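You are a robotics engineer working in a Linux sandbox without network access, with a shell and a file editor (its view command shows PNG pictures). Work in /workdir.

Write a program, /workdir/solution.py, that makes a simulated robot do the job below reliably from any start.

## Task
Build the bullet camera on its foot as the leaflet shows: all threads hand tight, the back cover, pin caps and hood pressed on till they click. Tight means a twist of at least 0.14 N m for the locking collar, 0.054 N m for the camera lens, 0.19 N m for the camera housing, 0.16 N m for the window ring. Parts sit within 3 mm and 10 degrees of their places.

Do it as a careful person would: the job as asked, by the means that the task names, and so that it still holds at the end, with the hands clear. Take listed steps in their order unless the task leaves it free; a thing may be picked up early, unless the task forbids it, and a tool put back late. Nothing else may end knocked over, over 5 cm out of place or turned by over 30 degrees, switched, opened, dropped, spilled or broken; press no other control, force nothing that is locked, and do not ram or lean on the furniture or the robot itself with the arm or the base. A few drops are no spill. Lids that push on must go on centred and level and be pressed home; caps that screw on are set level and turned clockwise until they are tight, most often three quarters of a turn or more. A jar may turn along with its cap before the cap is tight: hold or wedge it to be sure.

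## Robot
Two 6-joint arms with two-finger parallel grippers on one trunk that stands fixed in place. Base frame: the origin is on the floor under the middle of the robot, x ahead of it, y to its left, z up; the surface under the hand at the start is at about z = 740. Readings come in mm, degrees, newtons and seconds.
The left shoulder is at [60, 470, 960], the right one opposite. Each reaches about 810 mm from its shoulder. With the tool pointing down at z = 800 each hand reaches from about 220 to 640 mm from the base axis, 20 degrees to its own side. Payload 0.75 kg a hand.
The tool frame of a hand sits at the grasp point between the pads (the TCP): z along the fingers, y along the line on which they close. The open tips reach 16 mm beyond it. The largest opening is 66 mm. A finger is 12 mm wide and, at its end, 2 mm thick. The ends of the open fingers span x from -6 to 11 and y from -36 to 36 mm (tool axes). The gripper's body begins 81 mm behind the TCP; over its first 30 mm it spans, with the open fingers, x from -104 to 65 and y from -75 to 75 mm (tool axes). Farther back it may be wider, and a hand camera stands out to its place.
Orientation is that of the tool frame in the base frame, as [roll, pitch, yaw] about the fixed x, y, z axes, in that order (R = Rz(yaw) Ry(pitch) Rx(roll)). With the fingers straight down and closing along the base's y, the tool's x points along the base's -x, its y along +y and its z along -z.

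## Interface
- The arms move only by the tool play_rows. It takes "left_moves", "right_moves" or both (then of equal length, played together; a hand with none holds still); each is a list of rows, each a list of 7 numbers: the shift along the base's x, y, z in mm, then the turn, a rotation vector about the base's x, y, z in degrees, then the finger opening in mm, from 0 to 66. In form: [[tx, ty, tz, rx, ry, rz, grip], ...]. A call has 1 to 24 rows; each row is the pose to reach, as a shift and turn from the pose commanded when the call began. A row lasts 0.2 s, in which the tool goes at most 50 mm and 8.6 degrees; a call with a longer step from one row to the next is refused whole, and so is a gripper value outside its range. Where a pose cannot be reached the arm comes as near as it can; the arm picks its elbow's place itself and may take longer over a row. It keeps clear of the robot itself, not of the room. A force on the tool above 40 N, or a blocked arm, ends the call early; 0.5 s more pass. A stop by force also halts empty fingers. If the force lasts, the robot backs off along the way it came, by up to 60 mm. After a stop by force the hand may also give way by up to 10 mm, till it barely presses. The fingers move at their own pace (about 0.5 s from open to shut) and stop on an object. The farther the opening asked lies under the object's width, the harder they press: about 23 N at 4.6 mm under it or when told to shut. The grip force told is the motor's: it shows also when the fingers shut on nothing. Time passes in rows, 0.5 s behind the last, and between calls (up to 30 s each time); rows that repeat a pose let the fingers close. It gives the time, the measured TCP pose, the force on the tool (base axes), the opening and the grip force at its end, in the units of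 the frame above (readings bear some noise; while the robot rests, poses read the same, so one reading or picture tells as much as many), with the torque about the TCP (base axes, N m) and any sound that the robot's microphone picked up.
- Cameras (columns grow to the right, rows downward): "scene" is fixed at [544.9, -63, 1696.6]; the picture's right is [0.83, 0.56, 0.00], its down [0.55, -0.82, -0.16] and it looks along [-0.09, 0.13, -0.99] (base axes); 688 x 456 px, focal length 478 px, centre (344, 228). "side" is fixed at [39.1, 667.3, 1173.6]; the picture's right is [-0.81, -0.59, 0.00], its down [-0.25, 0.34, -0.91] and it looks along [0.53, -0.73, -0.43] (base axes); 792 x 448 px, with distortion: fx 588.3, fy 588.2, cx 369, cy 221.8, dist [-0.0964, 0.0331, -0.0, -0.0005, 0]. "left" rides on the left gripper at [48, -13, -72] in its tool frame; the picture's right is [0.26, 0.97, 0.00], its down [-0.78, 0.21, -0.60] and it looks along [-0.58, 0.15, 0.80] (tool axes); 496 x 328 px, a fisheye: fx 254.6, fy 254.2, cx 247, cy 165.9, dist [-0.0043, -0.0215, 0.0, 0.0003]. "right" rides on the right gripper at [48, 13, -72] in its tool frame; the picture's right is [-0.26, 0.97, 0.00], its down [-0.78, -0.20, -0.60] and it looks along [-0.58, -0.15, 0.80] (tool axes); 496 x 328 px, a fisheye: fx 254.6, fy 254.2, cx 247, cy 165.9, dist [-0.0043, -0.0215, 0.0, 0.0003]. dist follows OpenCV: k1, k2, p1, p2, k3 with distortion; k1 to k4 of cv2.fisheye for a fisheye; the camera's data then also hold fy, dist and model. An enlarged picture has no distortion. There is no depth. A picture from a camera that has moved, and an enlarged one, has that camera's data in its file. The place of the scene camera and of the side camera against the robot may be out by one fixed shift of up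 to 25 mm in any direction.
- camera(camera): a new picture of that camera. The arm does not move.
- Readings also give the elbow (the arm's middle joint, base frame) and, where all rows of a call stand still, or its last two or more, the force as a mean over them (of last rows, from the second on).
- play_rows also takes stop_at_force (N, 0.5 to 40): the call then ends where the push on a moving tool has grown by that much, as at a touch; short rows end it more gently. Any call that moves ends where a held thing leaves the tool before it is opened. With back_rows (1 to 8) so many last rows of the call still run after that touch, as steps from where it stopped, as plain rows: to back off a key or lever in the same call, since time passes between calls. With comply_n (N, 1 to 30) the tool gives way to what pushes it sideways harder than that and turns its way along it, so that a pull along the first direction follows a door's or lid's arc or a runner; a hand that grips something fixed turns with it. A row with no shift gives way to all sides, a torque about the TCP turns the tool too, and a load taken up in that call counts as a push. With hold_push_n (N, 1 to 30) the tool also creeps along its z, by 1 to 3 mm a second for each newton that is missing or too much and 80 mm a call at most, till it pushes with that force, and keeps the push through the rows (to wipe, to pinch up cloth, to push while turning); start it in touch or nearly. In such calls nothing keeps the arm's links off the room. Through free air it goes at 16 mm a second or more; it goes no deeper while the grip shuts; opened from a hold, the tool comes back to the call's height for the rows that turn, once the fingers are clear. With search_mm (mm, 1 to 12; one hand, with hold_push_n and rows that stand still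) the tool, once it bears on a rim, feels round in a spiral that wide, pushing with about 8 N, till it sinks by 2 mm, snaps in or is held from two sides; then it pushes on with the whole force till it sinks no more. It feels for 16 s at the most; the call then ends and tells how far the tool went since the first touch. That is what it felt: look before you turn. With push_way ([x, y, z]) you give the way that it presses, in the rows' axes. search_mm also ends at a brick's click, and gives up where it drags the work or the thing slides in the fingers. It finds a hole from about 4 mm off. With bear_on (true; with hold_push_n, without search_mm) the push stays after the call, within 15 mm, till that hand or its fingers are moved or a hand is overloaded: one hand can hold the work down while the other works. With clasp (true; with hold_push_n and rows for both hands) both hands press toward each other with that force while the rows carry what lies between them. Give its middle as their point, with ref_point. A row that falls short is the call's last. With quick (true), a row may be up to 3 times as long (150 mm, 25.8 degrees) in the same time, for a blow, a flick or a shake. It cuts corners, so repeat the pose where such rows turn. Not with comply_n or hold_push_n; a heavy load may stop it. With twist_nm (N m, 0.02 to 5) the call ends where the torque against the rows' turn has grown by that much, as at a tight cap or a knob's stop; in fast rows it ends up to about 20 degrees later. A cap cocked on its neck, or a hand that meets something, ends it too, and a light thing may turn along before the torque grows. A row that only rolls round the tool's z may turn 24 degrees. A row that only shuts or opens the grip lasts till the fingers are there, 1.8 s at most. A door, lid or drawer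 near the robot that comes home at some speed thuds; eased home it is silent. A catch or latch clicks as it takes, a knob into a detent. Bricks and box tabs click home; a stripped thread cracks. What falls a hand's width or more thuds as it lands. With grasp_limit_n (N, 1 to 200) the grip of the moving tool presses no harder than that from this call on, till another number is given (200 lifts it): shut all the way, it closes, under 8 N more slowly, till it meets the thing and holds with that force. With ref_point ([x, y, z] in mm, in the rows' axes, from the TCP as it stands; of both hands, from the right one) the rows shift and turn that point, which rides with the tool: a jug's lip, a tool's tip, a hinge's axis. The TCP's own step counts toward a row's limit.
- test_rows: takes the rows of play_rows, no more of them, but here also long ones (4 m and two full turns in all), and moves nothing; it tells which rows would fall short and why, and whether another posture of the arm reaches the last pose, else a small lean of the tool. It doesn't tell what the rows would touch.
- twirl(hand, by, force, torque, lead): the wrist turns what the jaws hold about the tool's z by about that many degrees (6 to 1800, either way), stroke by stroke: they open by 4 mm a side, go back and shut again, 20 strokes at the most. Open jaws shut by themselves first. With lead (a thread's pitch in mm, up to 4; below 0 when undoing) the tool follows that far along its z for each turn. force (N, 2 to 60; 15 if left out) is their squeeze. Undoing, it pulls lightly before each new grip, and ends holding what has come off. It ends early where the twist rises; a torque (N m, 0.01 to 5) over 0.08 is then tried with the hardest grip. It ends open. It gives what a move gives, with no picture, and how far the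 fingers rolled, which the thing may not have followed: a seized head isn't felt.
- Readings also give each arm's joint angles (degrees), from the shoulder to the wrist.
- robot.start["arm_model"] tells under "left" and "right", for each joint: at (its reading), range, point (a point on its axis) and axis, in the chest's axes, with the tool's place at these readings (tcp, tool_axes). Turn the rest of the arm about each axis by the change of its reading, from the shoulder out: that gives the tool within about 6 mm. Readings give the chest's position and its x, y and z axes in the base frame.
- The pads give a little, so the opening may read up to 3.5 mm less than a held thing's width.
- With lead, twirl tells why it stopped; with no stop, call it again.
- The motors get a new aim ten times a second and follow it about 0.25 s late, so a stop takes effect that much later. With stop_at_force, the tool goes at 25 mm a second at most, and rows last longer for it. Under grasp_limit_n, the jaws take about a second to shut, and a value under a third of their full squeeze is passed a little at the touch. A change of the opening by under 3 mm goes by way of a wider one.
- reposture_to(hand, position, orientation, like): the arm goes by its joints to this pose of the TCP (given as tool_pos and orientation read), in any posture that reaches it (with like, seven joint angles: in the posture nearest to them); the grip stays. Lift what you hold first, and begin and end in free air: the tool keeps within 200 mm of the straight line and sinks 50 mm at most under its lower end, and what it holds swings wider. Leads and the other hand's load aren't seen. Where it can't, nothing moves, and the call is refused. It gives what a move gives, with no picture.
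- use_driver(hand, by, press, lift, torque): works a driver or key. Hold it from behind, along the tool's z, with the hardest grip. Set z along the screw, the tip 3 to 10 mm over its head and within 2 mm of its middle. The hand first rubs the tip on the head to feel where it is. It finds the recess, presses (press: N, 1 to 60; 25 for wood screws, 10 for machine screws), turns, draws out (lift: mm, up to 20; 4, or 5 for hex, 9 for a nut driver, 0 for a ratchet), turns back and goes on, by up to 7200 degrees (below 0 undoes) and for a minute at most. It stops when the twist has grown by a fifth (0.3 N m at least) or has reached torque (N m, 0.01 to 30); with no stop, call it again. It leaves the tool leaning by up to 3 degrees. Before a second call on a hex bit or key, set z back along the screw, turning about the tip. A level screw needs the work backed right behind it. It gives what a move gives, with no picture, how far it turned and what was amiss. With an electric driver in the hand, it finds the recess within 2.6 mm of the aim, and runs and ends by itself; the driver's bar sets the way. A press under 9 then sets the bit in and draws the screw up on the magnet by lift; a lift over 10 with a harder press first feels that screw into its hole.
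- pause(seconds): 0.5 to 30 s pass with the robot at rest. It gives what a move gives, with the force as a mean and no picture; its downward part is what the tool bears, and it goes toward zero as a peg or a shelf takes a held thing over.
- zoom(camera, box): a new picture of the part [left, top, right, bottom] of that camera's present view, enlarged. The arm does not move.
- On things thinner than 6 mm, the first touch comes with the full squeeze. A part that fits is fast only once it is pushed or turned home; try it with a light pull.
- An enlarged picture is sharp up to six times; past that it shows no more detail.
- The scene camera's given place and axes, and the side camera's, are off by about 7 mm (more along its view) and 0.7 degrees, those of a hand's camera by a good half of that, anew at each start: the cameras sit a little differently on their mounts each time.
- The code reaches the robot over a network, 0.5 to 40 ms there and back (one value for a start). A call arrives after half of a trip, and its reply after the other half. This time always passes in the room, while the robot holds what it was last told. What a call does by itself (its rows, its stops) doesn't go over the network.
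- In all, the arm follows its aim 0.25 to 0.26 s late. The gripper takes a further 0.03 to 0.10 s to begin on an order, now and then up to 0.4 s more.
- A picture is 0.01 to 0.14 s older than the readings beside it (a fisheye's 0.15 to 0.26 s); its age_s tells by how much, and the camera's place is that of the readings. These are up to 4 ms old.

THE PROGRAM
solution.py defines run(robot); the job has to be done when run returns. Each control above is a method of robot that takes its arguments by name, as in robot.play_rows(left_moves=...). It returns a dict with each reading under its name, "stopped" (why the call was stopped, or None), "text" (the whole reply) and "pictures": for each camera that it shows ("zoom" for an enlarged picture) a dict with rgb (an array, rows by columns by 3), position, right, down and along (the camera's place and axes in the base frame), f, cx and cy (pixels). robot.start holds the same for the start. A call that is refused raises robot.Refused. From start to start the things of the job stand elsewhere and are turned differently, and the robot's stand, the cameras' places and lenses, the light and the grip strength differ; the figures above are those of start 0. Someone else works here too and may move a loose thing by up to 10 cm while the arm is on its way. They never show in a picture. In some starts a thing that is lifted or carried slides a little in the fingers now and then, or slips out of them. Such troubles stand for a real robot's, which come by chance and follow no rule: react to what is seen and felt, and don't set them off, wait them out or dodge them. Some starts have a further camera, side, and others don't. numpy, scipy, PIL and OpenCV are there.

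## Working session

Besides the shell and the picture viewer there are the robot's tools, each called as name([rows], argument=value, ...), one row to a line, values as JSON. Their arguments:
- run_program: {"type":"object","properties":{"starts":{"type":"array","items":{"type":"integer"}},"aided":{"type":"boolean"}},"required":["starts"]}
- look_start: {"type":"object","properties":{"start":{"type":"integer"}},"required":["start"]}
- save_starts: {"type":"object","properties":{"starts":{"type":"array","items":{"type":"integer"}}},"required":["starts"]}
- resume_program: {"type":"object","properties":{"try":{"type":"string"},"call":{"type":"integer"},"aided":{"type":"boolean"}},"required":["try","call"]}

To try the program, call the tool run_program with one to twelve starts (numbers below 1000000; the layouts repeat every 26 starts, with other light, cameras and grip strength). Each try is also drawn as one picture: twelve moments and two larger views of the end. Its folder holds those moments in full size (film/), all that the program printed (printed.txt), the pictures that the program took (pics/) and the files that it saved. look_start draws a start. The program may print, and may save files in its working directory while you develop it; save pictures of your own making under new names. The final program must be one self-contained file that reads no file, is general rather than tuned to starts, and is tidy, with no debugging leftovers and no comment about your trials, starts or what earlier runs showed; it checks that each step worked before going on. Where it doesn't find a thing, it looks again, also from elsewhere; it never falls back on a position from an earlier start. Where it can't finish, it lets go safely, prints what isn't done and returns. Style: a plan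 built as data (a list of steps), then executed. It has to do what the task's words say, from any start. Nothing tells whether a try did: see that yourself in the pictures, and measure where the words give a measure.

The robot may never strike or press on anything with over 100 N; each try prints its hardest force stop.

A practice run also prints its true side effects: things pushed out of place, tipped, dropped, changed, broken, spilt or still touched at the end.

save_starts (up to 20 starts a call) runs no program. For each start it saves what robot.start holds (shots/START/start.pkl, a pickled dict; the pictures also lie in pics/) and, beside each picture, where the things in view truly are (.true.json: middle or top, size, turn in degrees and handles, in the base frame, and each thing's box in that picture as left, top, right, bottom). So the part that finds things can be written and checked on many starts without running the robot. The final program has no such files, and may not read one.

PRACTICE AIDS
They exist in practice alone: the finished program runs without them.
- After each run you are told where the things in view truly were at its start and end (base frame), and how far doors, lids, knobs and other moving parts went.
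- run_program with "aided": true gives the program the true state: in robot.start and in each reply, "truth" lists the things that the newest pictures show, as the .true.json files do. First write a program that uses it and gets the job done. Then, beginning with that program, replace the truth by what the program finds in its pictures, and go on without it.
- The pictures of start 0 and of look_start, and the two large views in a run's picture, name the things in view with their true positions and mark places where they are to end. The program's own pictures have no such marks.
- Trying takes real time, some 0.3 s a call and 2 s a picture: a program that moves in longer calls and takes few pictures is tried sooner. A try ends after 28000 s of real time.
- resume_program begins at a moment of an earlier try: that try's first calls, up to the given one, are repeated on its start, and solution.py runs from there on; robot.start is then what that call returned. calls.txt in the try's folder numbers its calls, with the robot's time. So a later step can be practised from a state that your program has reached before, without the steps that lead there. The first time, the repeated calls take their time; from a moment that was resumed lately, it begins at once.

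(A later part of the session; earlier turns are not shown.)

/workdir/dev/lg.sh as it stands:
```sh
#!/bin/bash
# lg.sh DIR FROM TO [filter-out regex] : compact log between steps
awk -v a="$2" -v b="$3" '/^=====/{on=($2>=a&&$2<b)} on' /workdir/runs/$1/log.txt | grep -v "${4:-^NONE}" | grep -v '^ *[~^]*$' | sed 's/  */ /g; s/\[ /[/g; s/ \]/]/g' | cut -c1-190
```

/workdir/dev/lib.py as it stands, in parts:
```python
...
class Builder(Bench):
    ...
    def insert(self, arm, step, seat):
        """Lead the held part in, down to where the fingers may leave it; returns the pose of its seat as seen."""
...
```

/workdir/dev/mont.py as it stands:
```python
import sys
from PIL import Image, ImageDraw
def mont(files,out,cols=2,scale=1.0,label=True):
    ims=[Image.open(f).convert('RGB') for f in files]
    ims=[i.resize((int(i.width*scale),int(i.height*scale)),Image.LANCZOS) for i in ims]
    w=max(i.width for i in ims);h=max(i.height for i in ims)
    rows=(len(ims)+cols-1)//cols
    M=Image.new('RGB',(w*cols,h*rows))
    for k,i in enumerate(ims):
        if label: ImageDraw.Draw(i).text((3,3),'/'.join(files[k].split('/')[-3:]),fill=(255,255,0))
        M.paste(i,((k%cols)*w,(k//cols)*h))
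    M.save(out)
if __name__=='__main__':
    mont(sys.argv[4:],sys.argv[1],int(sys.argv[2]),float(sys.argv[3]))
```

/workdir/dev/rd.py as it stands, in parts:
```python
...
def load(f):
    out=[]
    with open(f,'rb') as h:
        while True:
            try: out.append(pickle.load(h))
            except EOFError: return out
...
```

```bash
cd /workdir; F="^lower\|^settled\|File\|^ [a-z]\|^Trace\|^ck.Tr\|^arrived\|^stack"; dev/lg.sh 032_start22 9 11 "$F" | cut -c1-130 | awk 'NR<12 || NR>26';  dev/lg.sh 032_start25 9 13 "$F" | cut -c1-130; dev/lg.sh 032_start2 15 16 "$F" | cut -c1-130
```

```text
===== 9 lens
plan lens direct 1.05 best 1.05 right lean 25 goal [-0.18 0.56 83.6] yaw 130 t 382.3
seen v84 lens 0.82/140 [1.1 0.1 0. 0.1 0.1 -0.] at [-241.9 107.1 -10.] tilt 0.1 TRUE -243 107 -10.0 y179 t0
closed 14.6
held v85 lens 0.78/235 [0.2 -0.6 -0.4 -1.5 -1. 0.] at [0.1 -4.2 97.2] tilt 1.5 TRUE 1 -4 97.0 y130 t1
held v87 lens 0.85/204 [0.1 0.1 0.1 0.1 -0.2 0.] at [0.7 0.3 87.2] tilt 1.5 TRUE 1 1 87.0 y130 t1
inserted 0.57 [0.28 -0.29 3.31 -0.95 -0.55 -0.38]
placed v89 lens 0.87/264 [0.2 -0.2 0.4 -0.5 -0.3 0.] at [-0.1 -0.5 87.5] tilt 1.1 TRUE 0 0 87.0 y130 t0
strokes right 25 90 0
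placed v91 lens 0.87/253 [-0. -0.1 -0. -0.4 0. 0.] at [1.1 -0.5 87.2] tilt 1.1 TRUE 0 0 87.0 y130 t0
stroke 1 86.9 14.6 [-0.51 0.16 0.02] [0.06 -0.04 0.1] TRUE 1 0 87.0 y40 t2
stroke 9 84.88 14.8 [0.96 -0.01 1.19] [0.03 0.02 0.09] TRUE 2 1 85.0 y48 t3
placed v109 lens 0.87/241 [0. -0.1 -0.2 -0.5 -0.1 0.] at [1. 0.7 85.] tilt 0.8 TRUE 1 1 85.0 y48 t0
stroke 10 84.63 14.8 [-0.42 -0.01 0.18] [0.02 0.04 0.1] TRUE 1 1 85.0 y-42 t2
placed v111 lens 0.87/239 [0. -0.1 -0.2 -0.6 -0.1 0.] at [1.1 1. 84.7] tilt 0.7 TRUE 1 1 84.0 y-42 t0
stroke 11 84.38 14.6 [0.04 0.08 1.58] [0.02 -0.02 0.14] TRUE 1 1 84.0 y-131 t3
placed v113 lens 0.89/238 [0. -0. -0.3 -0.4 -0.1 0.] at [1.1 1.1 84.4] tilt 0.6 TRUE 1 1 84.0 y-131 t0
stroke 12 84.11 14.8 [-0.9 0.48 -0.22] [0.11 0.02 0.16] TRUE 0 1 84.0 y140 t1
placed v115 lens 0.89/236 [-0. -0.2 -0.2 -0.7 -0. 0.] at [0.8 -0. 84.1] tilt 0.8 TRUE 0 0 84.0 y141 t0
stroke 13 83.86 14.8 [-0.52 -0.1 -2.49] [0.04 0.03 0.17] TRUE 1 0 84.0 y126 t2
placed v117 lens 0.88/240 [-0. -0.1 -0.1 -0.5 0.1 0.] at [0.6 -0.3 84.3] tilt 0.7 TRUE 0 0 84.0 y127 t0
stroke 14 83.8 14.8 [0.88 0.47 -0.09] [0.03 -0.02 0.19] TRUE 1 0 84.0 y126 t3
placed v119 lens 0.86/234 [0. -0.2 0. -0.7 -0. 0.] at [0.8 -0.5 84.2] tilt 0.9 TRUE 0 0 84.0 y127 t0
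stroke 15 83.82 14.8 [-1.44 1.28 -0.33] [0.11 0.01 0.21] TRUE 2 1 84.0 y126 t4
CHECKPOINT s10 call 546 t 591.2
===== 10 infrared
plan infrared direct 3.94 best 3.94 right lean 35 goal [1.19 -0.43 92.2] yaw -0 t 591.2
seen v121 infrared 0.82/206 [0.9 0.1 -0.1 -0.1 -0.4 -0.] at [-134.1 155.1 7.4] tilt 0.4 TRUE -135 155 7.5 y0 t0
closed 43.4
held v122 infrared 0.50/288 [1.2 1.6 -1.9 -2.2 -2.5 0.2] at [5.1 -1.9 118.7] tilt 3.5 TRUE 4 -2 119.5 y1 t4
held v124 infrared 0.58/289 [-0.8 -1.2 1. -0.6 -1.1 0.2] at [0.2 -1.1 120.7] tilt 0.7 TRUE 0 -1 120.5 y0 t1
held v126 infrared 0.77/290 [-0.1 -0.1 -0.3 -0. -0.4 0.4] at [1.3 -0. 109.8] tilt 1.0 TRUE 2 1 109.5 y0 t0
inserted 14.86 [1.4 0.51 17.27 -0.43 -0.56 0.47]
held v128 infrared 0.61/295 [1.1 1.3 -0.9 0.2 -0.2 -0.3] at [1.8 1. 118.3] tilt 0.1 TRUE 1 0 118.5 y-1 t1
held v130 infrared 0.73/234 [-1. -1.3 0.8 -0.3 0.1 0.4] at [-1.1 -1.1 95.9] tilt 0.7 TRUE -1 -1 95.5 y-1 t1
inserted -0.06 [-0.61 -0.52 3.48 -0.47 0.72 -0.37]
placed v132 infrared 0.77/296 [0. -0.1 -0.2 -0.3 -0.3 0.1] at [-0.3 -0.6 92.7] tilt 0.6 TRUE 0 0 92.5 y-1 t0
CHECKPOINT s11 call 601 t 644.8
===== 9 lens
plan lens direct 2.5 best 2.5 right lean 30 goal [-0.01 0.41 83.6] yaw -89 t 418.0
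seen v84 lens 0.72/144 [-0.7 -1.1 -0. -0.1 -0.2 -0.] at [92.3 -148.1 -0.] tilt 0.3 TRUE 93 -147 0.0 y-97 t0
closed 14.3
held v85 lens 0.77/245 [-1.3 -1. 1.1 0.3 0.5 0.] at [-2. 2.7 102.9] tilt 0.7 TRUE -1 3 102.0 y-89 t1
held v87 lens 0.80/217 [0.1 -0.1 -0.1 -0.2 0. 0.] at [0.7 -0. 87.4] tilt 0.7 TRUE 1 0 87.0 y-88 t1
inserted 0.5 [-0.01 0.16 3.12 0.28 0.37 0.67]
placed v89 lens 0.89/253 [0.1 0. 0.3 0.2 -0.3 -0.] at [0.4 -0.3 87.8] tilt 0.7 TRUE 1 0 87.0 y-88 t0
strokes left 25 0 -90
placed v91 lens 0.88/237 [0.1 0.2 0.2 0.7 -0.9 -0.] at [0.8 -0.6 86.8] tilt 1.9 TRUE 1 0 87.0 y-88 t0
stroke 1 86.98 15.1 [0.24 0.16 1.04] [0.01 -0.06 0.13] TRUE 0 -1 87.0 y-177 t2
placed v93 lens 0.85/230 [0.2 0.2 -0.3 0.9 -1.1 -0.] at [0.4 -0.7 86.8] tilt 1.9 TRUE 0 0 87.0 y-177 t0
stroke 2 86.73 14.8 [1.61 -0.11 0.89] [0.07 0.1 0.09] TRUE 1 -1 87.0 y94 t2
placed v95 lens 0.89/233 [0.2 0.2 -0.2 0.8 -1.2 -0.] at [0.5 -0.5 86.4] tilt 1.9 TRUE 0 0 86.0 y94 t0
TROUBLE the fingers missed the lens
CHECKPOINT s10 call 464 t 499.3
===== 10 infrared
plan infrared direct 4.25 best 4.25 left lean 35 goal [0.91 -0.42 92.2] yaw 1 t 499.3
seen v97 infrared 0.82/202 [-1. 0.6 0.1 -0.3 -0.2 0.3] at [-136. 155.6 7.6] tilt 0.3 TRUE -135 155 7.5 y0 t0
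closed 43.1
held v98 infrared 0.46/318 [-0.2 0.6 1.3 0.6 -1.4 -0.4] at [0.8 -2.4 121.6] tilt 1.5 TRUE 0 -2 122.5 y1 t4
held v100 infrared 0.73/237 [0.2 0.6 0.1 -0.1 -2.7 -0.] at [2.4 -1. 94.5] tilt 3.6 TRUE 2 -1 94.5 y0 t4
inserted -0.51 [0.67 -0.57 2.28 0.64 -3.87 0.15]
placed v102 infrared 0.82/290 [-0.5 -0. -0.2 0.3 -0.3 -0.1] at [0.4 -0. 92.5] tilt 0.5 TRUE 0 0 92.5 y0 t0
CHECKPOINT s11 call 496 t 531.9
===== 11 cap
plan cap direct 6.72 best 6.72 right lean 40 goal [1.14 -17.43 93.8] yaw -160 t 531.9
seen v104 cap 0.98/86 [0.1 0.2 -0.4 0.2 -0.3 -0.] at [34.1 -68.8 -0.4] tilt 0.4 TRUE 34 -69 0.0 y-179 t0
closed 7.6
held v105 cap 0.51/94 [0.2 0.3 1.9 -0.5 0.1 -0.] at [3.3 -16.5 116.9] tilt 0.7 TRUE 3 -18 117.0 y-163 t0
unsettled [0.92 0.2 5.98]
held v107 cap 0.79/71 [-0.1 -1.2 0.7 1.1 0.1 -0.] at [2.8 -17.3 102.5] tilt 0.5 TRUE 3 -18 102.0 y-162 t1
inserted 5.43 [2.27 0.75 8.08 0.03 0.72 0.72]
held v109 cap 0.84/81 [-0.3 -0.8 0.2 -0.7 0.3 -0.] at [-0.2 -17.3 105.9] tilt 1.0 TRUE 0 -17 105.0 y-162 t1
held v111 cap 0.84/55 [0. 0.4 -0.1 0.1 0.1 0.] at [0.9 -16.5 96.7] tilt 1.5 TRUE 1 -17 96.0 y-162 t1
inserted 0.22 [0.03 1.04 1.95 -0.88 1.17 0.36]
press 3 [-0.87 -0.18 1.54] [-12.3 -9.2 5.6] 
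press 6 [-0.89 -0.14 1.33] [0.9 -0.4 7.7] 
HEARD snap
press 9 [-0.97 -0.43 0.25] [-9.7 -6.3 9.3] snap
placed v113 cap 0.72/141 [-0.1 0.7 0.8 0.2 -0.3 -0.] at [0.6 -17.1 95.6] tilt 0.6 TRUE 0 -18 95.0 y-162 t0
CHECKPOINT s12 call 567 t 602.9
===== 12 cap
plan cap direct inf best 8.91 right lean 10 goal [-170. -92.25 0.] yaw -100 t 602.9
seen v115 cap 0.97/90 [-1.1 -0.1 0.7 -0.1 -0.1 0.] at [-88.1 -318.1 -9.3] tilt 0.2 TRUE -87 -318 -10.0 y-60 t0
closed 7.6
held v116 cap 0.95/39 [0.1 -0.3 -0.2 -0.2 -0.9 -0.] at [-173.9 -90.9 9.8] tilt 0.7 TRUE -174 -91 10.0 y-99 t1
plan cap direct 3.7 best 3.7 left lean 25 goal [1.2 16.4 93.8] yaw -140 t 622.5
seen v117 cap 0.94/86 [0.8 -0.3 -0.7 0.5 0.2 -0.] at [-168.2 -90.7 -0.7] tilt 0.6 TRUE -169 -91 0.0 y-101 t0
closed 7.6
held v118 cap 0.59/94 [0. 1.1 -1.6 10.2 1.2 -0.1] at [5.1 14.8 114.2] tilt 9.8 TRUE 4 17 116.0 y-143 t1
held v120 cap 0.46/96 [0.2 -0.3 -0.2 0. -0.2 0.] at [2. 15.5 112.] tilt 0.6 TRUE 1 18 114.0 y-143 t10
held v122 cap 0.77/48 [0.5 -1.2 0.1 -11.4 -2.5 0.6] at [0.8 14. 95.7] tilt 10.7 TRUE -1 18 98.0 y-142 t10
inserted -0.79 [0.98 -4.09 1.59 -10.17 -1.27 -0.23]
held v124 cap 0.51/91 [-0.1 -0.1 -0.4 1.3 0.5 -0.1] at [0.9 16.4 112.7] tilt 1.4 TRUE 0 20 116.0 y-142 t2
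held v126 cap 0.76/54 [-0.4 2. 1.2 9. 1.4 -0.5] at [-0.2 18.7 95.2] tilt 11.3 TRUE -1 20 97.0 y-142 t3
inserted -2.12 [0.08 -0.38 1.18 12.19 3.73 0.66]
held v128 cap 0.83/72 [-0.6 1.6 1.7 -10.1 -0.8 0.2] at [1. 20.4 104.4] tilt 9.9 TRUE 1 21 104.0 y-143 t9
held v130 cap 0.84/74 [-0.1 0.1 -0. 0.1 0.1 0.] at [-3.4 14.6 112.8] tilt 0.3 TRUE -4 14 112.0 y-143 t1
held v132 cap 0.78/41 [0. -0.2 -0.2 -0.1 0. 0.] at [2.8 16.8 96.9] tilt 0.5 TRUE 2 17 97.0 y-144 t1
inserted 0.38 [0.54 -0.42 2.78 0.42 -0.31 -0.32]
press 3 [-0.57 -0.29 2.12] [5.7 -3.9 8.7] 
press 6 [-1.17 -0.5 1.54] [-5.1 4.7 9.4] 
press 9 [-1.31 -0.3 1.35] [-5.9 5. 11.5] 
press 12 [-1.25 -0.44 1.28] [-2.3 2.2 13.7] 
press 16 [-1.46 -0.29 1.11] [-9. 7.3 14.5] 
press 20 [-1.55 -0.27 1.16] [-11.1 7.7 17.1] 
HEARD snap
press 24 [-1.37 -0.17 0.51] [-12.7 9.9 20.3] snap
HEARD pop
placed v134 cap 0.82/141 [-0.1 -0.1 1.9 -0.9 -0.3 0.] at [1.4 16.2 96.1] tilt 1.1 TRUE 1 17 96.0 y-142 t0
CHECKPOINT end call 674 t 711.9
===== 15 hood
plan hood direct 5.8 best 5.8 right lean 35 goal [-1.08 -0.07 98.4] yaw -0 t 573.7
seen v89 hood 0.90/417 [0. 0.1 0.7 -0.2 -0.2 -0.5] at [32. -210.9 0.2] tilt 0.3 TRUE 32 -211 -0.5 y-15 t0
closed 60.8
held v90 hood 0.43/558 [0.6 1.4 0.8 1.2 -1. 0.1] at [-3.4 3.7 134.8] tilt 1.7 TRUE -3 4 135.5 y0 t0
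held v92 hood 0.85/536 [-0. -0. 1.2 -1. 0.9 -0.] at [-0.5 -2.5 124.8] tilt 0.5 TRUE 0 -2 124.5 y0 t1
inserted 21.26 [-0.14 -1.52 26.68 0.04 0.67 0.68]
held v94 hood 0.81/538 [0.3 0.5 -0.5 0.2 -0.3 0.4] at [2.4 -0.8 137.5] tilt 0.7 TRUE 2 -1 137.5 y-1 t0
held v96 hood 0.85/599 [-0.1 -0.2 0.3 -0.1 0.3 -0.7] at [-0.3 -1.6 100.9] tilt 1.2 TRUE -1 -2 100.5 y-1 t1
inserted -0.05 [-0.01 -0.42 1.88 1.14 -0.3 -0.49]
HEARD snap
press 3 [-0.68 0.47 1.15] [-4.2 -4.1 4.9] snap
placed v98 hood 0.82/687 [0. -0.1 0.5 0.4 0.1 -0.6] at [-0.5 -0.7 99.2] tilt 0.2 TRUE 0 0 98.5 y-1 t0
CHECKPOINT end call 517 t 655.5
```

```bash
cd /workdir
dev/lg.sh 032_start25 9 10 "^lower\|^stack" | tail -8; python - <<'E'
import sys; sys.path.insert(0,'/workdir/dev'); from rd import *
L=load('/workdir/runs/032_start25/calls.pkl')
for n,name,kw,r in L[456:464]:
    t=[x for x in r.get('truth',[]) if x['name']=='camera lens']
    print(n,name,len(kw.get('left_moves',[])),r.get('left_tool_pos'),r.get('left_orientation'),r.get('left_grip_width'),r.get('left_gripper_force'),t and (t[0]['centre'],t[0]['tilt']))
E
python dev/mont.py /tmp/a.png 4 0.8 runs/032_start25/v09[56]*.jpg runs/032_start25/v11[89]*.jpg runs/032_start25/v12[0-3]*.jpg
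```

```text
arrived [-0.58 -0.08 0.48] [0. 0. 0.]
settled 0 [-0.58 -0.08 0.48]
stroke 2 86.73 14.8 [1.61 -0.11 0.89] [0.07 0.1 0.09] TRUE 1 -1 87.0 y94 t2
placed v95 lens 0.89/233 [0.2 0.2 -0.2 0.8 -1.2 -0.] at [0.5 -0.5 86.4] tilt 1.9 TRUE 0 0 86.0 y94 t0
arrived [1.84 -1.45 0.55] [0.29 0.04 -0.24]
settled 1 [0.03 0.65 -0.08]
TROUBLE the fingers missed the lens
CHECKPOINT s10 call 464 t 499.3
457 play_rows 13 [532.8, 17.2, 877.3] [177.3, 27.6, 88.8] 14.8 12.4 ([531.0, 19.0, 850.0], 2)
458 play_rows 1 [534.3, 17.3, 873.8] [177.0, 27.8, 88.5] 24.9 0.2 ([530.0, 20.0, 849.0], 0)
459 play_rows 14 [527.1, 11.9, 873.5] [-177.5, 26.0, 178.8] 24.9 0.0 ([530.0, 20.0, 849.0], 0)
460 play_rows 1 [527.3, 11.7, 873.5] [-177.5, 26.1, 178.8] 24.9 0.1 ([530.0, 20.0, 849.0], 0)
461 zoom 0 None None None None ([530.0, 20.0, 849.0], 0)
462 zoom 0 None None None None ([530.0, 20.0, 849.0], 0)
463 play_rows 2 [525.9, 14.0, 872.6] [-178.0, 25.6, 178.8] 24.9 0.1 ([530.0, 20.0, 849.0], 0)
464 play_rows 1 [526.7, 12.7, 880.8] [-177.9, 26.2, 179.0] 0.0 0.2 ([536.0, 20.0, 850.0], 15)
```

View /tmp/a.png

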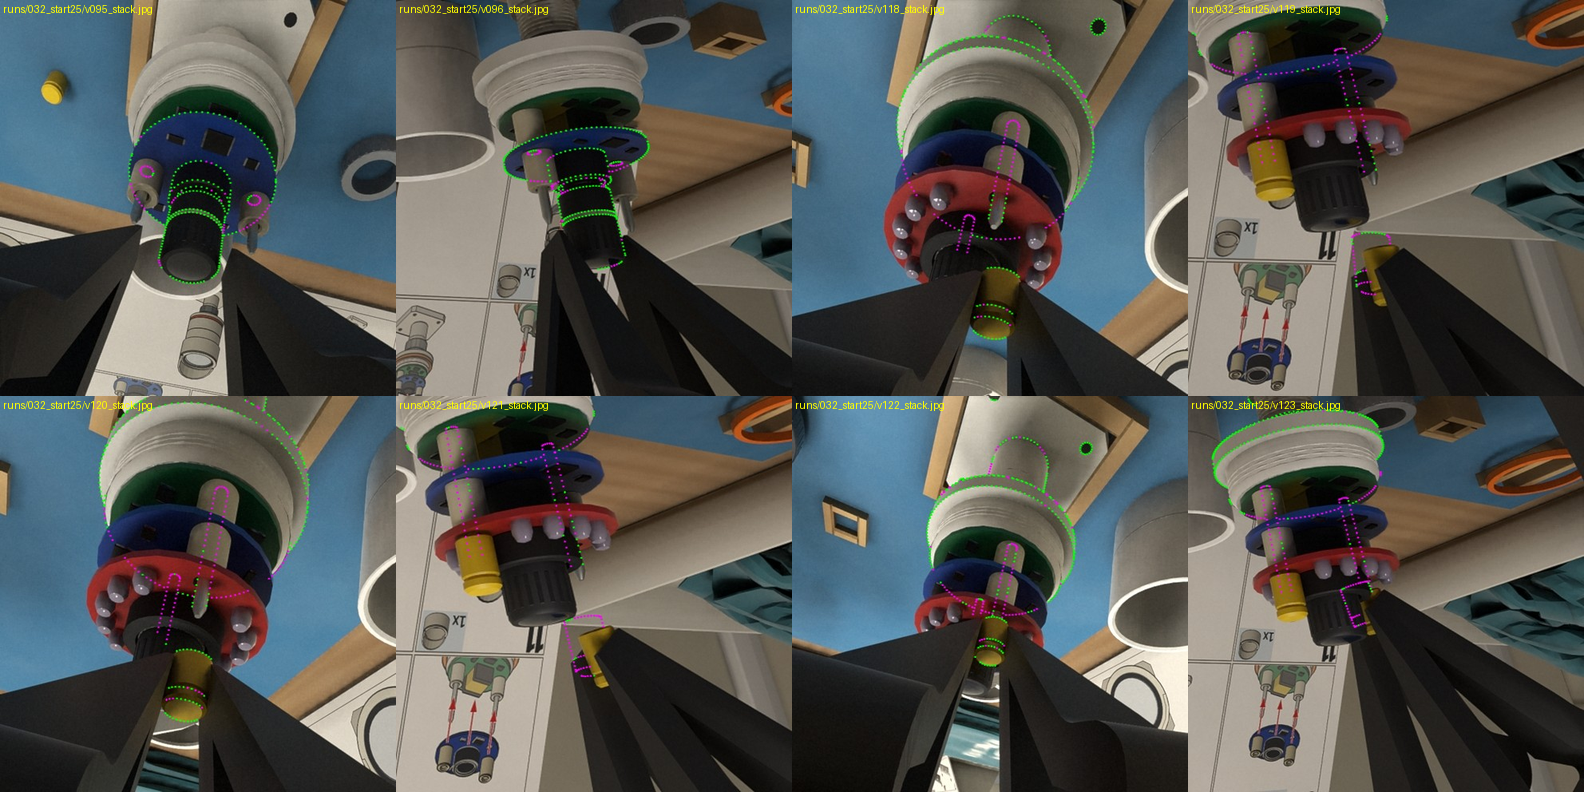

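```bash
cd /workdir; wc -l src/*.py dev/*.py; ls; ls runs | tail -30
```

```text
    92 src/a_maths.py
   164 src/b_shapes.py
   104 src/c_parts.py
   164 src/d_vision.py
    60 src/e_kinematics.py
    88 src/f_calibration.py
    45 src/g_gripper.py
   242 src/h_arm.py
    84 src/i_bench.py
    94 src/j_planning.py
   216 src/k_handling.py
   187 src/l_fitting.py
    21 src/m_plan.py
     8 dev/build.py
    51 dev/cal1.py
    22 dev/draw.py
    74 dev/exp.py
    31 dev/fing1.py
    55 dev/fing2.py
    29 dev/fitplay.py
   115 dev/kin.py
    29 dev/kin2.py
    46 dev/kin3.py
    32 dev/lead1.py
    20 dev/lead2.py
  1585 dev/lib.py
    44 dev/loc1.py
    12 dev/m1.py
    14 dev/mont.py
    40 dev/plant.py
    18 dev/plot.py
    27 dev/prof.py
    18 dev/prof2.py
    13 dev/rd.py
    47 dev/resid.py
    19 dev/ser.py
    11 dev/show.py
    10 dev/tab.py
     8 dev/x_a.py
    11 dev/x_b.py
    34 dev/x_base.py
    16 dev/x_c.py
    16 dev/x_d.py
    26 dev/x_play.py
  4042 total
__pycache__
dev
pics
runs
shots
solution.py
src
start0
017_start15
018_start15
019_start15
020_start15
021_start15
022_start15
023_start15
024_start15
025_start15
026_start15
027_start2
027_start21
027_start9
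028_start21
029_start9
030_start21
031_start16
031_start2
031_start21
031_start22
031_start25
031_start5
031_start9
032_start16
032_start2
032_start21
032_start22
032_start25
032_start5
032_start9
```

```bash
cd /workdir; cat src/a_maths.py src/b_shapes.py src/c_parts.py
```

```text
"""Build the bullet camera on its foot, in the order of the leaflet.

Lengths are in mm, angles in degrees, poses are 4 x 4 matrices.
"""
import functools
import itertools
from dataclasses import dataclass, field

import cv2
import numpy as np
from scipy.spatial import ConvexHull
from scipy.spatial.distance import cdist
from scipy.spatial.transform import Rotation

cv2.setNumThreads(1)


# ---------------------------------------------------------------- poses

UP = np.array([0.0, 0.0, 1.0])
norm = np.linalg.norm


def unit(v):
    v = np.asarray(v, float)
    return v / (norm(v, axis=-1, keepdims=True) + 1e-12)


def rot(vector):
    return cv2.Rodrigues(np.radians(np.asarray(vector, float)))[0]


def rotvec(R):
    return np.degrees(Rotation.from_matrix(R[:3, :3]).as_rotvec())


def pose(p=(0, 0, 0), R=None):
    T = np.eye(4)
    T[:3, 3] = p
    if R is not None:
        T[:3, :3] = R
    return T


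def turn(x=0.0, y=0.0, z=0.0):
    return pose(R=rot([x, y, z]))


def lift(z):
    return pose((0, 0, z))


def inv(T):
    return pose(-T[:3, :3].T @ T[:3, 3], T[:3, :3].T)


def apply(T, points):
    return np.asarray(points, float) @ T[:3, :3].T + T[:3, 3]


def apply_all(poses, points):
    return points @ np.swapaxes(poses[..., :3, :3], -1, -2) + poses[..., None, :3, 3]


def nudged(T, step):
    """T shifted by step[:3] and turned about its own origin by step[3:], both in outer axes."""
    return pose(T[:3, 3] + step[:3], rot(step[3:]) @ T[:3, :3])


def gap(A, B):
    """The step that nudges A into B."""
    return np.r_[B[:3, 3] - A[:3, 3], rotvec(B[:3, :3] @ A[:3, :3].T)]


def swing(a, b):
    """The shortest turn that takes direction a to direction b."""
    axis = np.cross(a, b)
    if norm(axis) < 1e-9:
        axis = np.cross(a, [0.6, 0.8, 0.0]) + np.cross(a, [0.0, 0.0, 0.1])
    return rot(unit(axis) * angle(a, b))


def angle(a, b):
    return float(np.degrees(np.arccos(np.clip(unit(a) @ unit(b), -1, 1))))


def wrap(a, period=360.0):
    return (a + period / 2) % period - period / 2


def yaw_of(T):
    return float(np.degrees(np.arctan2(T[1, 0] - T[0, 1], T[0, 0] + T[1, 1])))
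# ---------------------------------------------------------------- shapes

class Shape:
    """A rigid shape: turned profiles and convex blocks, with points along its edges.

    An edge point holds its place, its tangent, the normals of the two faces that meet there,
    whether it shows as a crease (and not only as an outline), and a tag.
    """

    def __init__(self, step=1.5):
        self.step = step
        self.bands = np.zeros((0, 6))       # x, y, r0, z0, r1, z1
        self.walls = []                     # x, y, r, z0, z1, tag
        self.blocks = []                    # planes n . p + d <= 0
        self.facets = []                    # the blocks' triangles
        self.edges = np.zeros((0, 14))
        self.tags = []

    def _tag(self, name):
        self.tags.append(name)
        return len(self.tags) - 1

    def _add(self, points, tangent, face_a, face_b, crease, name):
        columns = [np.broadcast_to(v, points.shape) for v in (points, tangent, face_a, face_b)]
        marks = np.tile([crease, self._tag(name)], (len(points), 1))
        self.edges = np.vstack([self.edges, np.hstack(columns + [marks])])

    def circle(self, r, z, at=(0, 0), faces=((0, 1), (0, 1)), crease=True):
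        count = int(np.clip(2 * np.pi * r / self.step, 16, 120))
        a = np.arange(count) * 2 * np.pi / count
        out = np.c_[np.cos(a), np.sin(a), 0 * a]
        self._add(out * r + [*at, z], np.cross(UP, out), *(out * n[0] + UP * n[1] for n in faces),
                  crease, f"circle {r} {z} {at}")
        return self

    def ring(self, r, *heights):
        """Lines that run round a wall."""
        for z in heights:
            self.circle(r, z, faces=((1, 0), (1, 0)))
        return self

    def line(self, a, b, faces=(UP, UP), crease=True):
        a, b = np.array(a, float), np.array(b, float)
        count = int(np.clip(norm(b - a) / self.step, 3, 100))
        t = (np.arange(count) + 0.5)[:, None] / count
        self._add(a + t * (b - a), unit(b - a), *faces, crease, f"line {a} {b}")
        return self

    def lathe(self, profile, at=(0, 0)):
        """A turned solid. The corners (r, z[, mark]) go up the outside and down the inside.

        The mark "crease" makes a corner show from all sides, "hidden" keeps it and the wall above
        it out of the edges.
        """
        corners = np.array([c[:2] for c in profile], float)
        ahead = np.roll(corners, -1, axis=0)
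        normals = unit(np.c_[ahead[:, 1] - corners[:, 1], corners[:, 0] - ahead[:, 0]])
        for i, ((r, z), (r1, z1)) in enumerate(zip(corners, ahead)):
            mark = profile[i][2:]
            if r > 0 or r1 > 0:
                self.bands = np.vstack([self.bands, [*at, r, z, r1, z1]])
            if "hidden" in mark:
                continue
            if r > 0.5:
                self.circle(r, z, at, (normals[i - 1], normals[i]), "crease" in mark)
            if r == r1 and z1 > z + 1.4:
                self.walls.append((*at, r, z, z1, self._tag(f"wall {r} {z} {at}")))
        return self

    def block(self, corners):
        hull = ConvexHull(np.array(corners, float))
        self.blocks.append(np.unique(hull.equations.round(6), axis=0))
        self.facets.append(hull.points[hull.simplices])
        return self

    def box(self, x, y, z, crease=True, edges=True):
        spans = np.array([sorted(x), sorted(y), sorted(z)], float)
        self.block(list(itertools.product(*spans)))
        for axis, i, j in itertools.product(range(3 if edges else 0), (0, 1), (0, 1)):
            u, v = (axis + 1) % 3, (axis + 2) % 3
            ends = np.zeros((2, 3))
            ends[:, axis], ends[:, u], ends[:, v] = spans[axis], spans[u, i], spans[v, j]
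            self.line(*ends, (np.eye(3)[u] * (2 * i - 1), np.eye(3)[v] * (2 * j - 1)), crease)
        return self

    def include(self, other, T):
        """Take in another shape, which stands upright at T."""
        first = len(self.tags)
        self.tags += other.tags
        e = other.edges
        turned = [e[:, i:i + 3] @ T[:3, :3].T for i in (3, 6, 9)]
        self.edges = np.vstack([self.edges, np.hstack([apply(T, e[:, :3]), *turned, e[:, 12:] + (0, first)])])
        for x, y, r0, z0, r1, z1 in other.bands:
            x, y, z = apply(T, (x, y, 0))
            self.bands = np.vstack([self.bands, (x, y, r0, z0 + z, r1, z1 + z)])
        for x, y, r, z0, z1, tag in other.walls:
            x, y, z = apply(T, (x, y, 0))
            self.walls.append((x, y, r, z0 + z, z1 + z, tag + first))
        self.blocks += [planes @ inv(T) for planes in other.blocks]
        return self

    def surface(self, step, blocks=slice(None)):
        """Points all over the shape, about step apart."""
        points = [np.zeros((0, 3))]
        for x, y, r0, z0, r1, z1 in self.bands:
            for r, z in np.linspace((r0, z0), (r1, z1), int(np.hypot(r1 - r0, z1 - z0) / step) + 2):
                a = np.linspace(0, 2 * np.pi, int(2 * np.pi * r / step) + 4, endpoint=False)
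                points.append(np.c_[x + r * np.cos(a), y + r * np.sin(a), z + 0 * a])
        for a, b, c in itertools.chain(*self.facets[blocks]):
            count = int(max(norm(b - a), norm(c - a), norm(c - b)) / step) + 1
            u, v = np.array([(i, j) for i in range(count + 1) for j in range(count + 1 - i)]).T[..., None] / count
            points.append(a + u * (b - a) + v * (c - a))
        points = np.vstack(points)
        return points[np.unique(np.round(points / (0.6 * step)), axis=0, return_index=True)[1]]

    def outline(self, eye):
        """The edge points that face the eye: places, tangents, outward directions and tags."""
        e = self.edges
        sight = unit(eye - e[:, :3])
        a, b = (sight * e[:, 6:9]).sum(1), (sight * e[:, 9:12]).sum(1)
        front, back = np.maximum(a, b), np.minimum(a, b)
        e = e[(front > 0.08) & ((back < 0) | (e[:, 12] > 0))]
        parts = [np.c_[e[:, :6], unit(e[:, 6:9] + e[:, 9:12]), e[:, 13]]]
        for x, y, r, z0, z1, tag in self.walls:
            d = eye[:2] - (x, y)
            if norm(d) < max(1.1 * r, 0.12 * abs(eye[2] - z0)):
                continue
            count = int(max(2, (z1 - z0) / self.step))
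            rows = np.zeros((2, count, 10))
            for row, side in zip(rows, (-1, 1)):
                a = np.arctan2(d[1], d[0]) + side * np.arccos(r / norm(d))
                row[:] = (x + r * np.cos(a), y + r * np.sin(a), 0, 0, 0, 1, np.cos(a), np.sin(a), 0, tag)
                row[:, 2] = z0 + (z1 - z0) * (np.arange(count) + 0.5) / count
            parts.append(rows.reshape(-1, 10))
        rows = np.vstack(parts)
        return rows[:, :3], rows[:, 3:6], rows[:, 6:9], rows[:, 9].astype(int)

    def hides(self, points, eye):
        """Which of the points this shape hides from the eye."""
        ray = eye - points
        hidden = np.zeros(len(points), bool)
        if len(self.bands):
            x, y, r0, z0, r1, z1 = self.bands.T
            px, py, pz = points[:, :1] - x, points[:, 1:2] - y, points[:, 2:]
            dx, dy, dz = ray[:, :1], ray[:, 1:2], ray[:, 2:] + 1e-9
            flat = z0 == z1
            t = (z0 - pz) / dz
            r = np.hypot(px + t * dx, py + t * dy)
            hit = flat & (t > 0) & (t < 1) & ((r - r0) * (r - r1) < 0)
            slope = (r1 - r0) / np.where(flat, 1, z1 - z0)
            pr, dr = r0 + slope * (pz - z0), slope * dz
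            a, b, c = dx * dx + dy * dy - dr * dr + 1e-9, px * dx + py * dy - pr * dr, px * px + py * py - pr * pr
            square = b * b - a * c
            for side in (-1, 1):
                t = (side * np.sqrt(np.abs(square)) - b) / a
                z = pz + t * dz
                hit |= (square > 0) & (t > 0) & (t < 1) & ((z - z0) * (z - z1) < 0)
            hidden |= hit.any(1)
        for planes in self.blocks:
            height, rate = points @ planes[:, :3].T + planes[:, 3], ray @ planes[:, :3].T + 1e-9
            t = -height / rate
            enter, leave = np.where(rate < 0, t, 0).max(1), np.where(rate > 0, t, 1).min(1)
            hidden |= np.maximum(enter, 0) < np.minimum(leave, 1)
        return hidden
# ---------------------------------------------------------------- the kit
# A part's frame has z along its axis, from its lowest face up. The kit's frame lies on the mat
# under the foot, with x towards the leaflet.

CREASE, HIDDEN = "crease", "hidden"
PINS = ((0, -17), (0, 17))
MAT = (-210, 110), (-300, 300)
TABLE = -10.0


def tube(r, z0, z1, bore=0.0, mark=()):
    return [(bore, z0), (r, z0), (r, z1, *mark), (bore, z1, *mark)]


def foot_shape():
    s = Shape().box((-28, 28), (-28, 28), (0, 7), edges=False)
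    s.lathe([(0, 7), (12, 7), (12, 29.7), (9.9, 30, HIDDEN), (9.9, 40.5, HIDDEN), (9.4, 42, CREASE), (0, 42)])
    corners = [(4.3, 6.3, 42), (-4.3, 6.3, 42), (-4.3, -6.3, 42), (4.3, -6.3, 42)]
    for i, at in enumerate(itertools.product((-20, 20), repeat=2)):
        s.circle(2.25, 7.2, at).line(corners[i - 1], corners[i])
    return s


def cover_shape():
    s = Shape().box((-4, 4), (-6, 6), (0, 25))
    s.lathe([(0, 25), (27.8, 25), (27.8, 25.3, HIDDEN), (28, 25.4), (28, 30, CREASE), (24.7, 30, HIDDEN), (24.7, 39), (23, 41), (0, 41)])
    for at in PINS:
        s.lathe([(0, 41), (1.5, 41), (1.5, 73.5), (0.5, 76), (0, 76)], at)
    return s


def board_shape():
    s = Shape().lathe(tube(22.3, 0, 1.6))
    for at in PINS:
        s.circle(1.95, 1.6, at)
    return s


def power_shape():
    s = board_shape().box((-9, 9), (-7, 7), (1.6, 10.1))
    for x in (-5.7, 5.7):
        s.line((x, -7, 10.3), (x, 7, 10.3))
    return s


def infrared_shape():
    s = board_shape().lathe([(9, 1.6), (12, 1.6, CREASE), (12, 8.6, CREASE), (9, 8.6, CREASE)])
    for a in np.radians([middle + off for middle in (0, 180) for off in (-50, -25, 0, 25, 50)]):
        s.lathe([(*corner, HIDDEN) for corner in tube(2.5, 1.6, 7)], (17 * np.cos(a), 17 * np.sin(a)))
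    return s


def hood_shape():
    s = Shape().lathe([(28.7, 0), (31.25, 0), (31.25, 28.5), (25.65, 28.5, CREASE), (25.65, 26.3), (28.7, 26.3, HIDDEN)])
    arc = np.radians(np.linspace(-84, 84, 9))
    rim = np.c_[np.cos(arc), np.sin(arc), 0 * arc]
    top = 32.8, 40.3, 44.3, 46.6, 47.2, 46.6, 44.3, 40.3, 32.8
    for i in range(8):
        s.block([r * rim[j] + UP * z for r in (28.9, 31.2) for j in (i, i + 1) for z in (28.5, top[j] - 0.1)])
        for r, side in ((31.4, 1), (28.7, -1)):
            s.line(*(r * rim[j] + UP * top[j] for j in (i, i + 1)), (side * unit(rim[i] + rim[i + 1]), UP))
    return s


def kit_shape():
    s = Shape(2.5).box(*MAT, (TABLE, 0), edges=False)
    corners = [(MAT[0][i], MAT[1][j], 0) for i, j in ((0, 0), (1, 0), (1, 1), (0, 1))]
    for i in range(4):
        s.line(corners[i - 1], corners[i])
    for (x, y), (a, b), height in NESTS:
        s.box((x - a, x + a), (y - b, y + b), (0, height))
    for y in (223, 247):
        s.box((14, 76), (y - 3, y + 3), (0, 8))
    return s


def stands_shape():
    s = Shape()
    for kind in ("power", "sensor", "infrared"):
        s.lathe(tube(20, 0, 8), STANDS[kind][:2])
    return s


STANDS = {"seal": (45, 231, 8), "power": (-45, 235, 8), "sensor": (-135, 235, 8), "infrared": (-135, 155, 8)}
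NESTS = (((0, 0), (36.5, 36.5), 7.2), ((20, 125), (10.2, 12.2), 14.0), ((-75, -85), (12.2, 12.2), 5.2))

SHAPES = {
    "kit": kit_shape(),
    "stands": stands_shape(),
    "foot": foot_shape(),
    "collar": Shape().lathe([(10.3, 0), (14.9, 0), (14.9, 12, CREASE), (10.3, 12, CREASE)]),
    "cover": cover_shape(),
    "seal": Shape().lathe(tube(28, 0, 4, 25.2)),
    "power": power_shape(),
    "sensor": board_shape().lathe([(6.3, 1.6), (9, 1.6, CREASE), (9, 9.6, CREASE), (7.1, 10, CREASE)]),
    "infrared": infrared_shape(),
    "spacer": Shape(0.8).lathe([(1.95, 0), (4.65, 0), (4.65, 10.7, CREASE), (2.6, 11, HIDDEN), (1.95, 10.3, CREASE)]),
    "cap": Shape(0.8).lathe([(0, 0), (4.45, 0), (4.45, 11.1, CREASE), (3.6, 12), (0, 12)]).ring(4.45, 8.5),
    "lens": Shape(1).lathe([(0, 0), (5.9, 0), (5.9, 6, HIDDEN), (8, 6), (8, 25), (7, 26), (0, 26)]).ring(8.1, 13.2, 14.4),
    "housing": Shape(2).lathe([(25, 0), (28, 0), (28, 53.4, CREASE), (27.4, 54), (26, 54, HIDDEN), (25, 53, CREASE)]),
    "window": Shape().lathe([(0, 0), (24.5, 0), (24.5, 7, HIDDEN), (28, 7), (28, 15.5, CREASE), (27.5, 16),
                             (21.2, 16, CREASE), (21.2, 14, CREASE), (0, 14)]),
    "hood": hood_shape(),
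}
```

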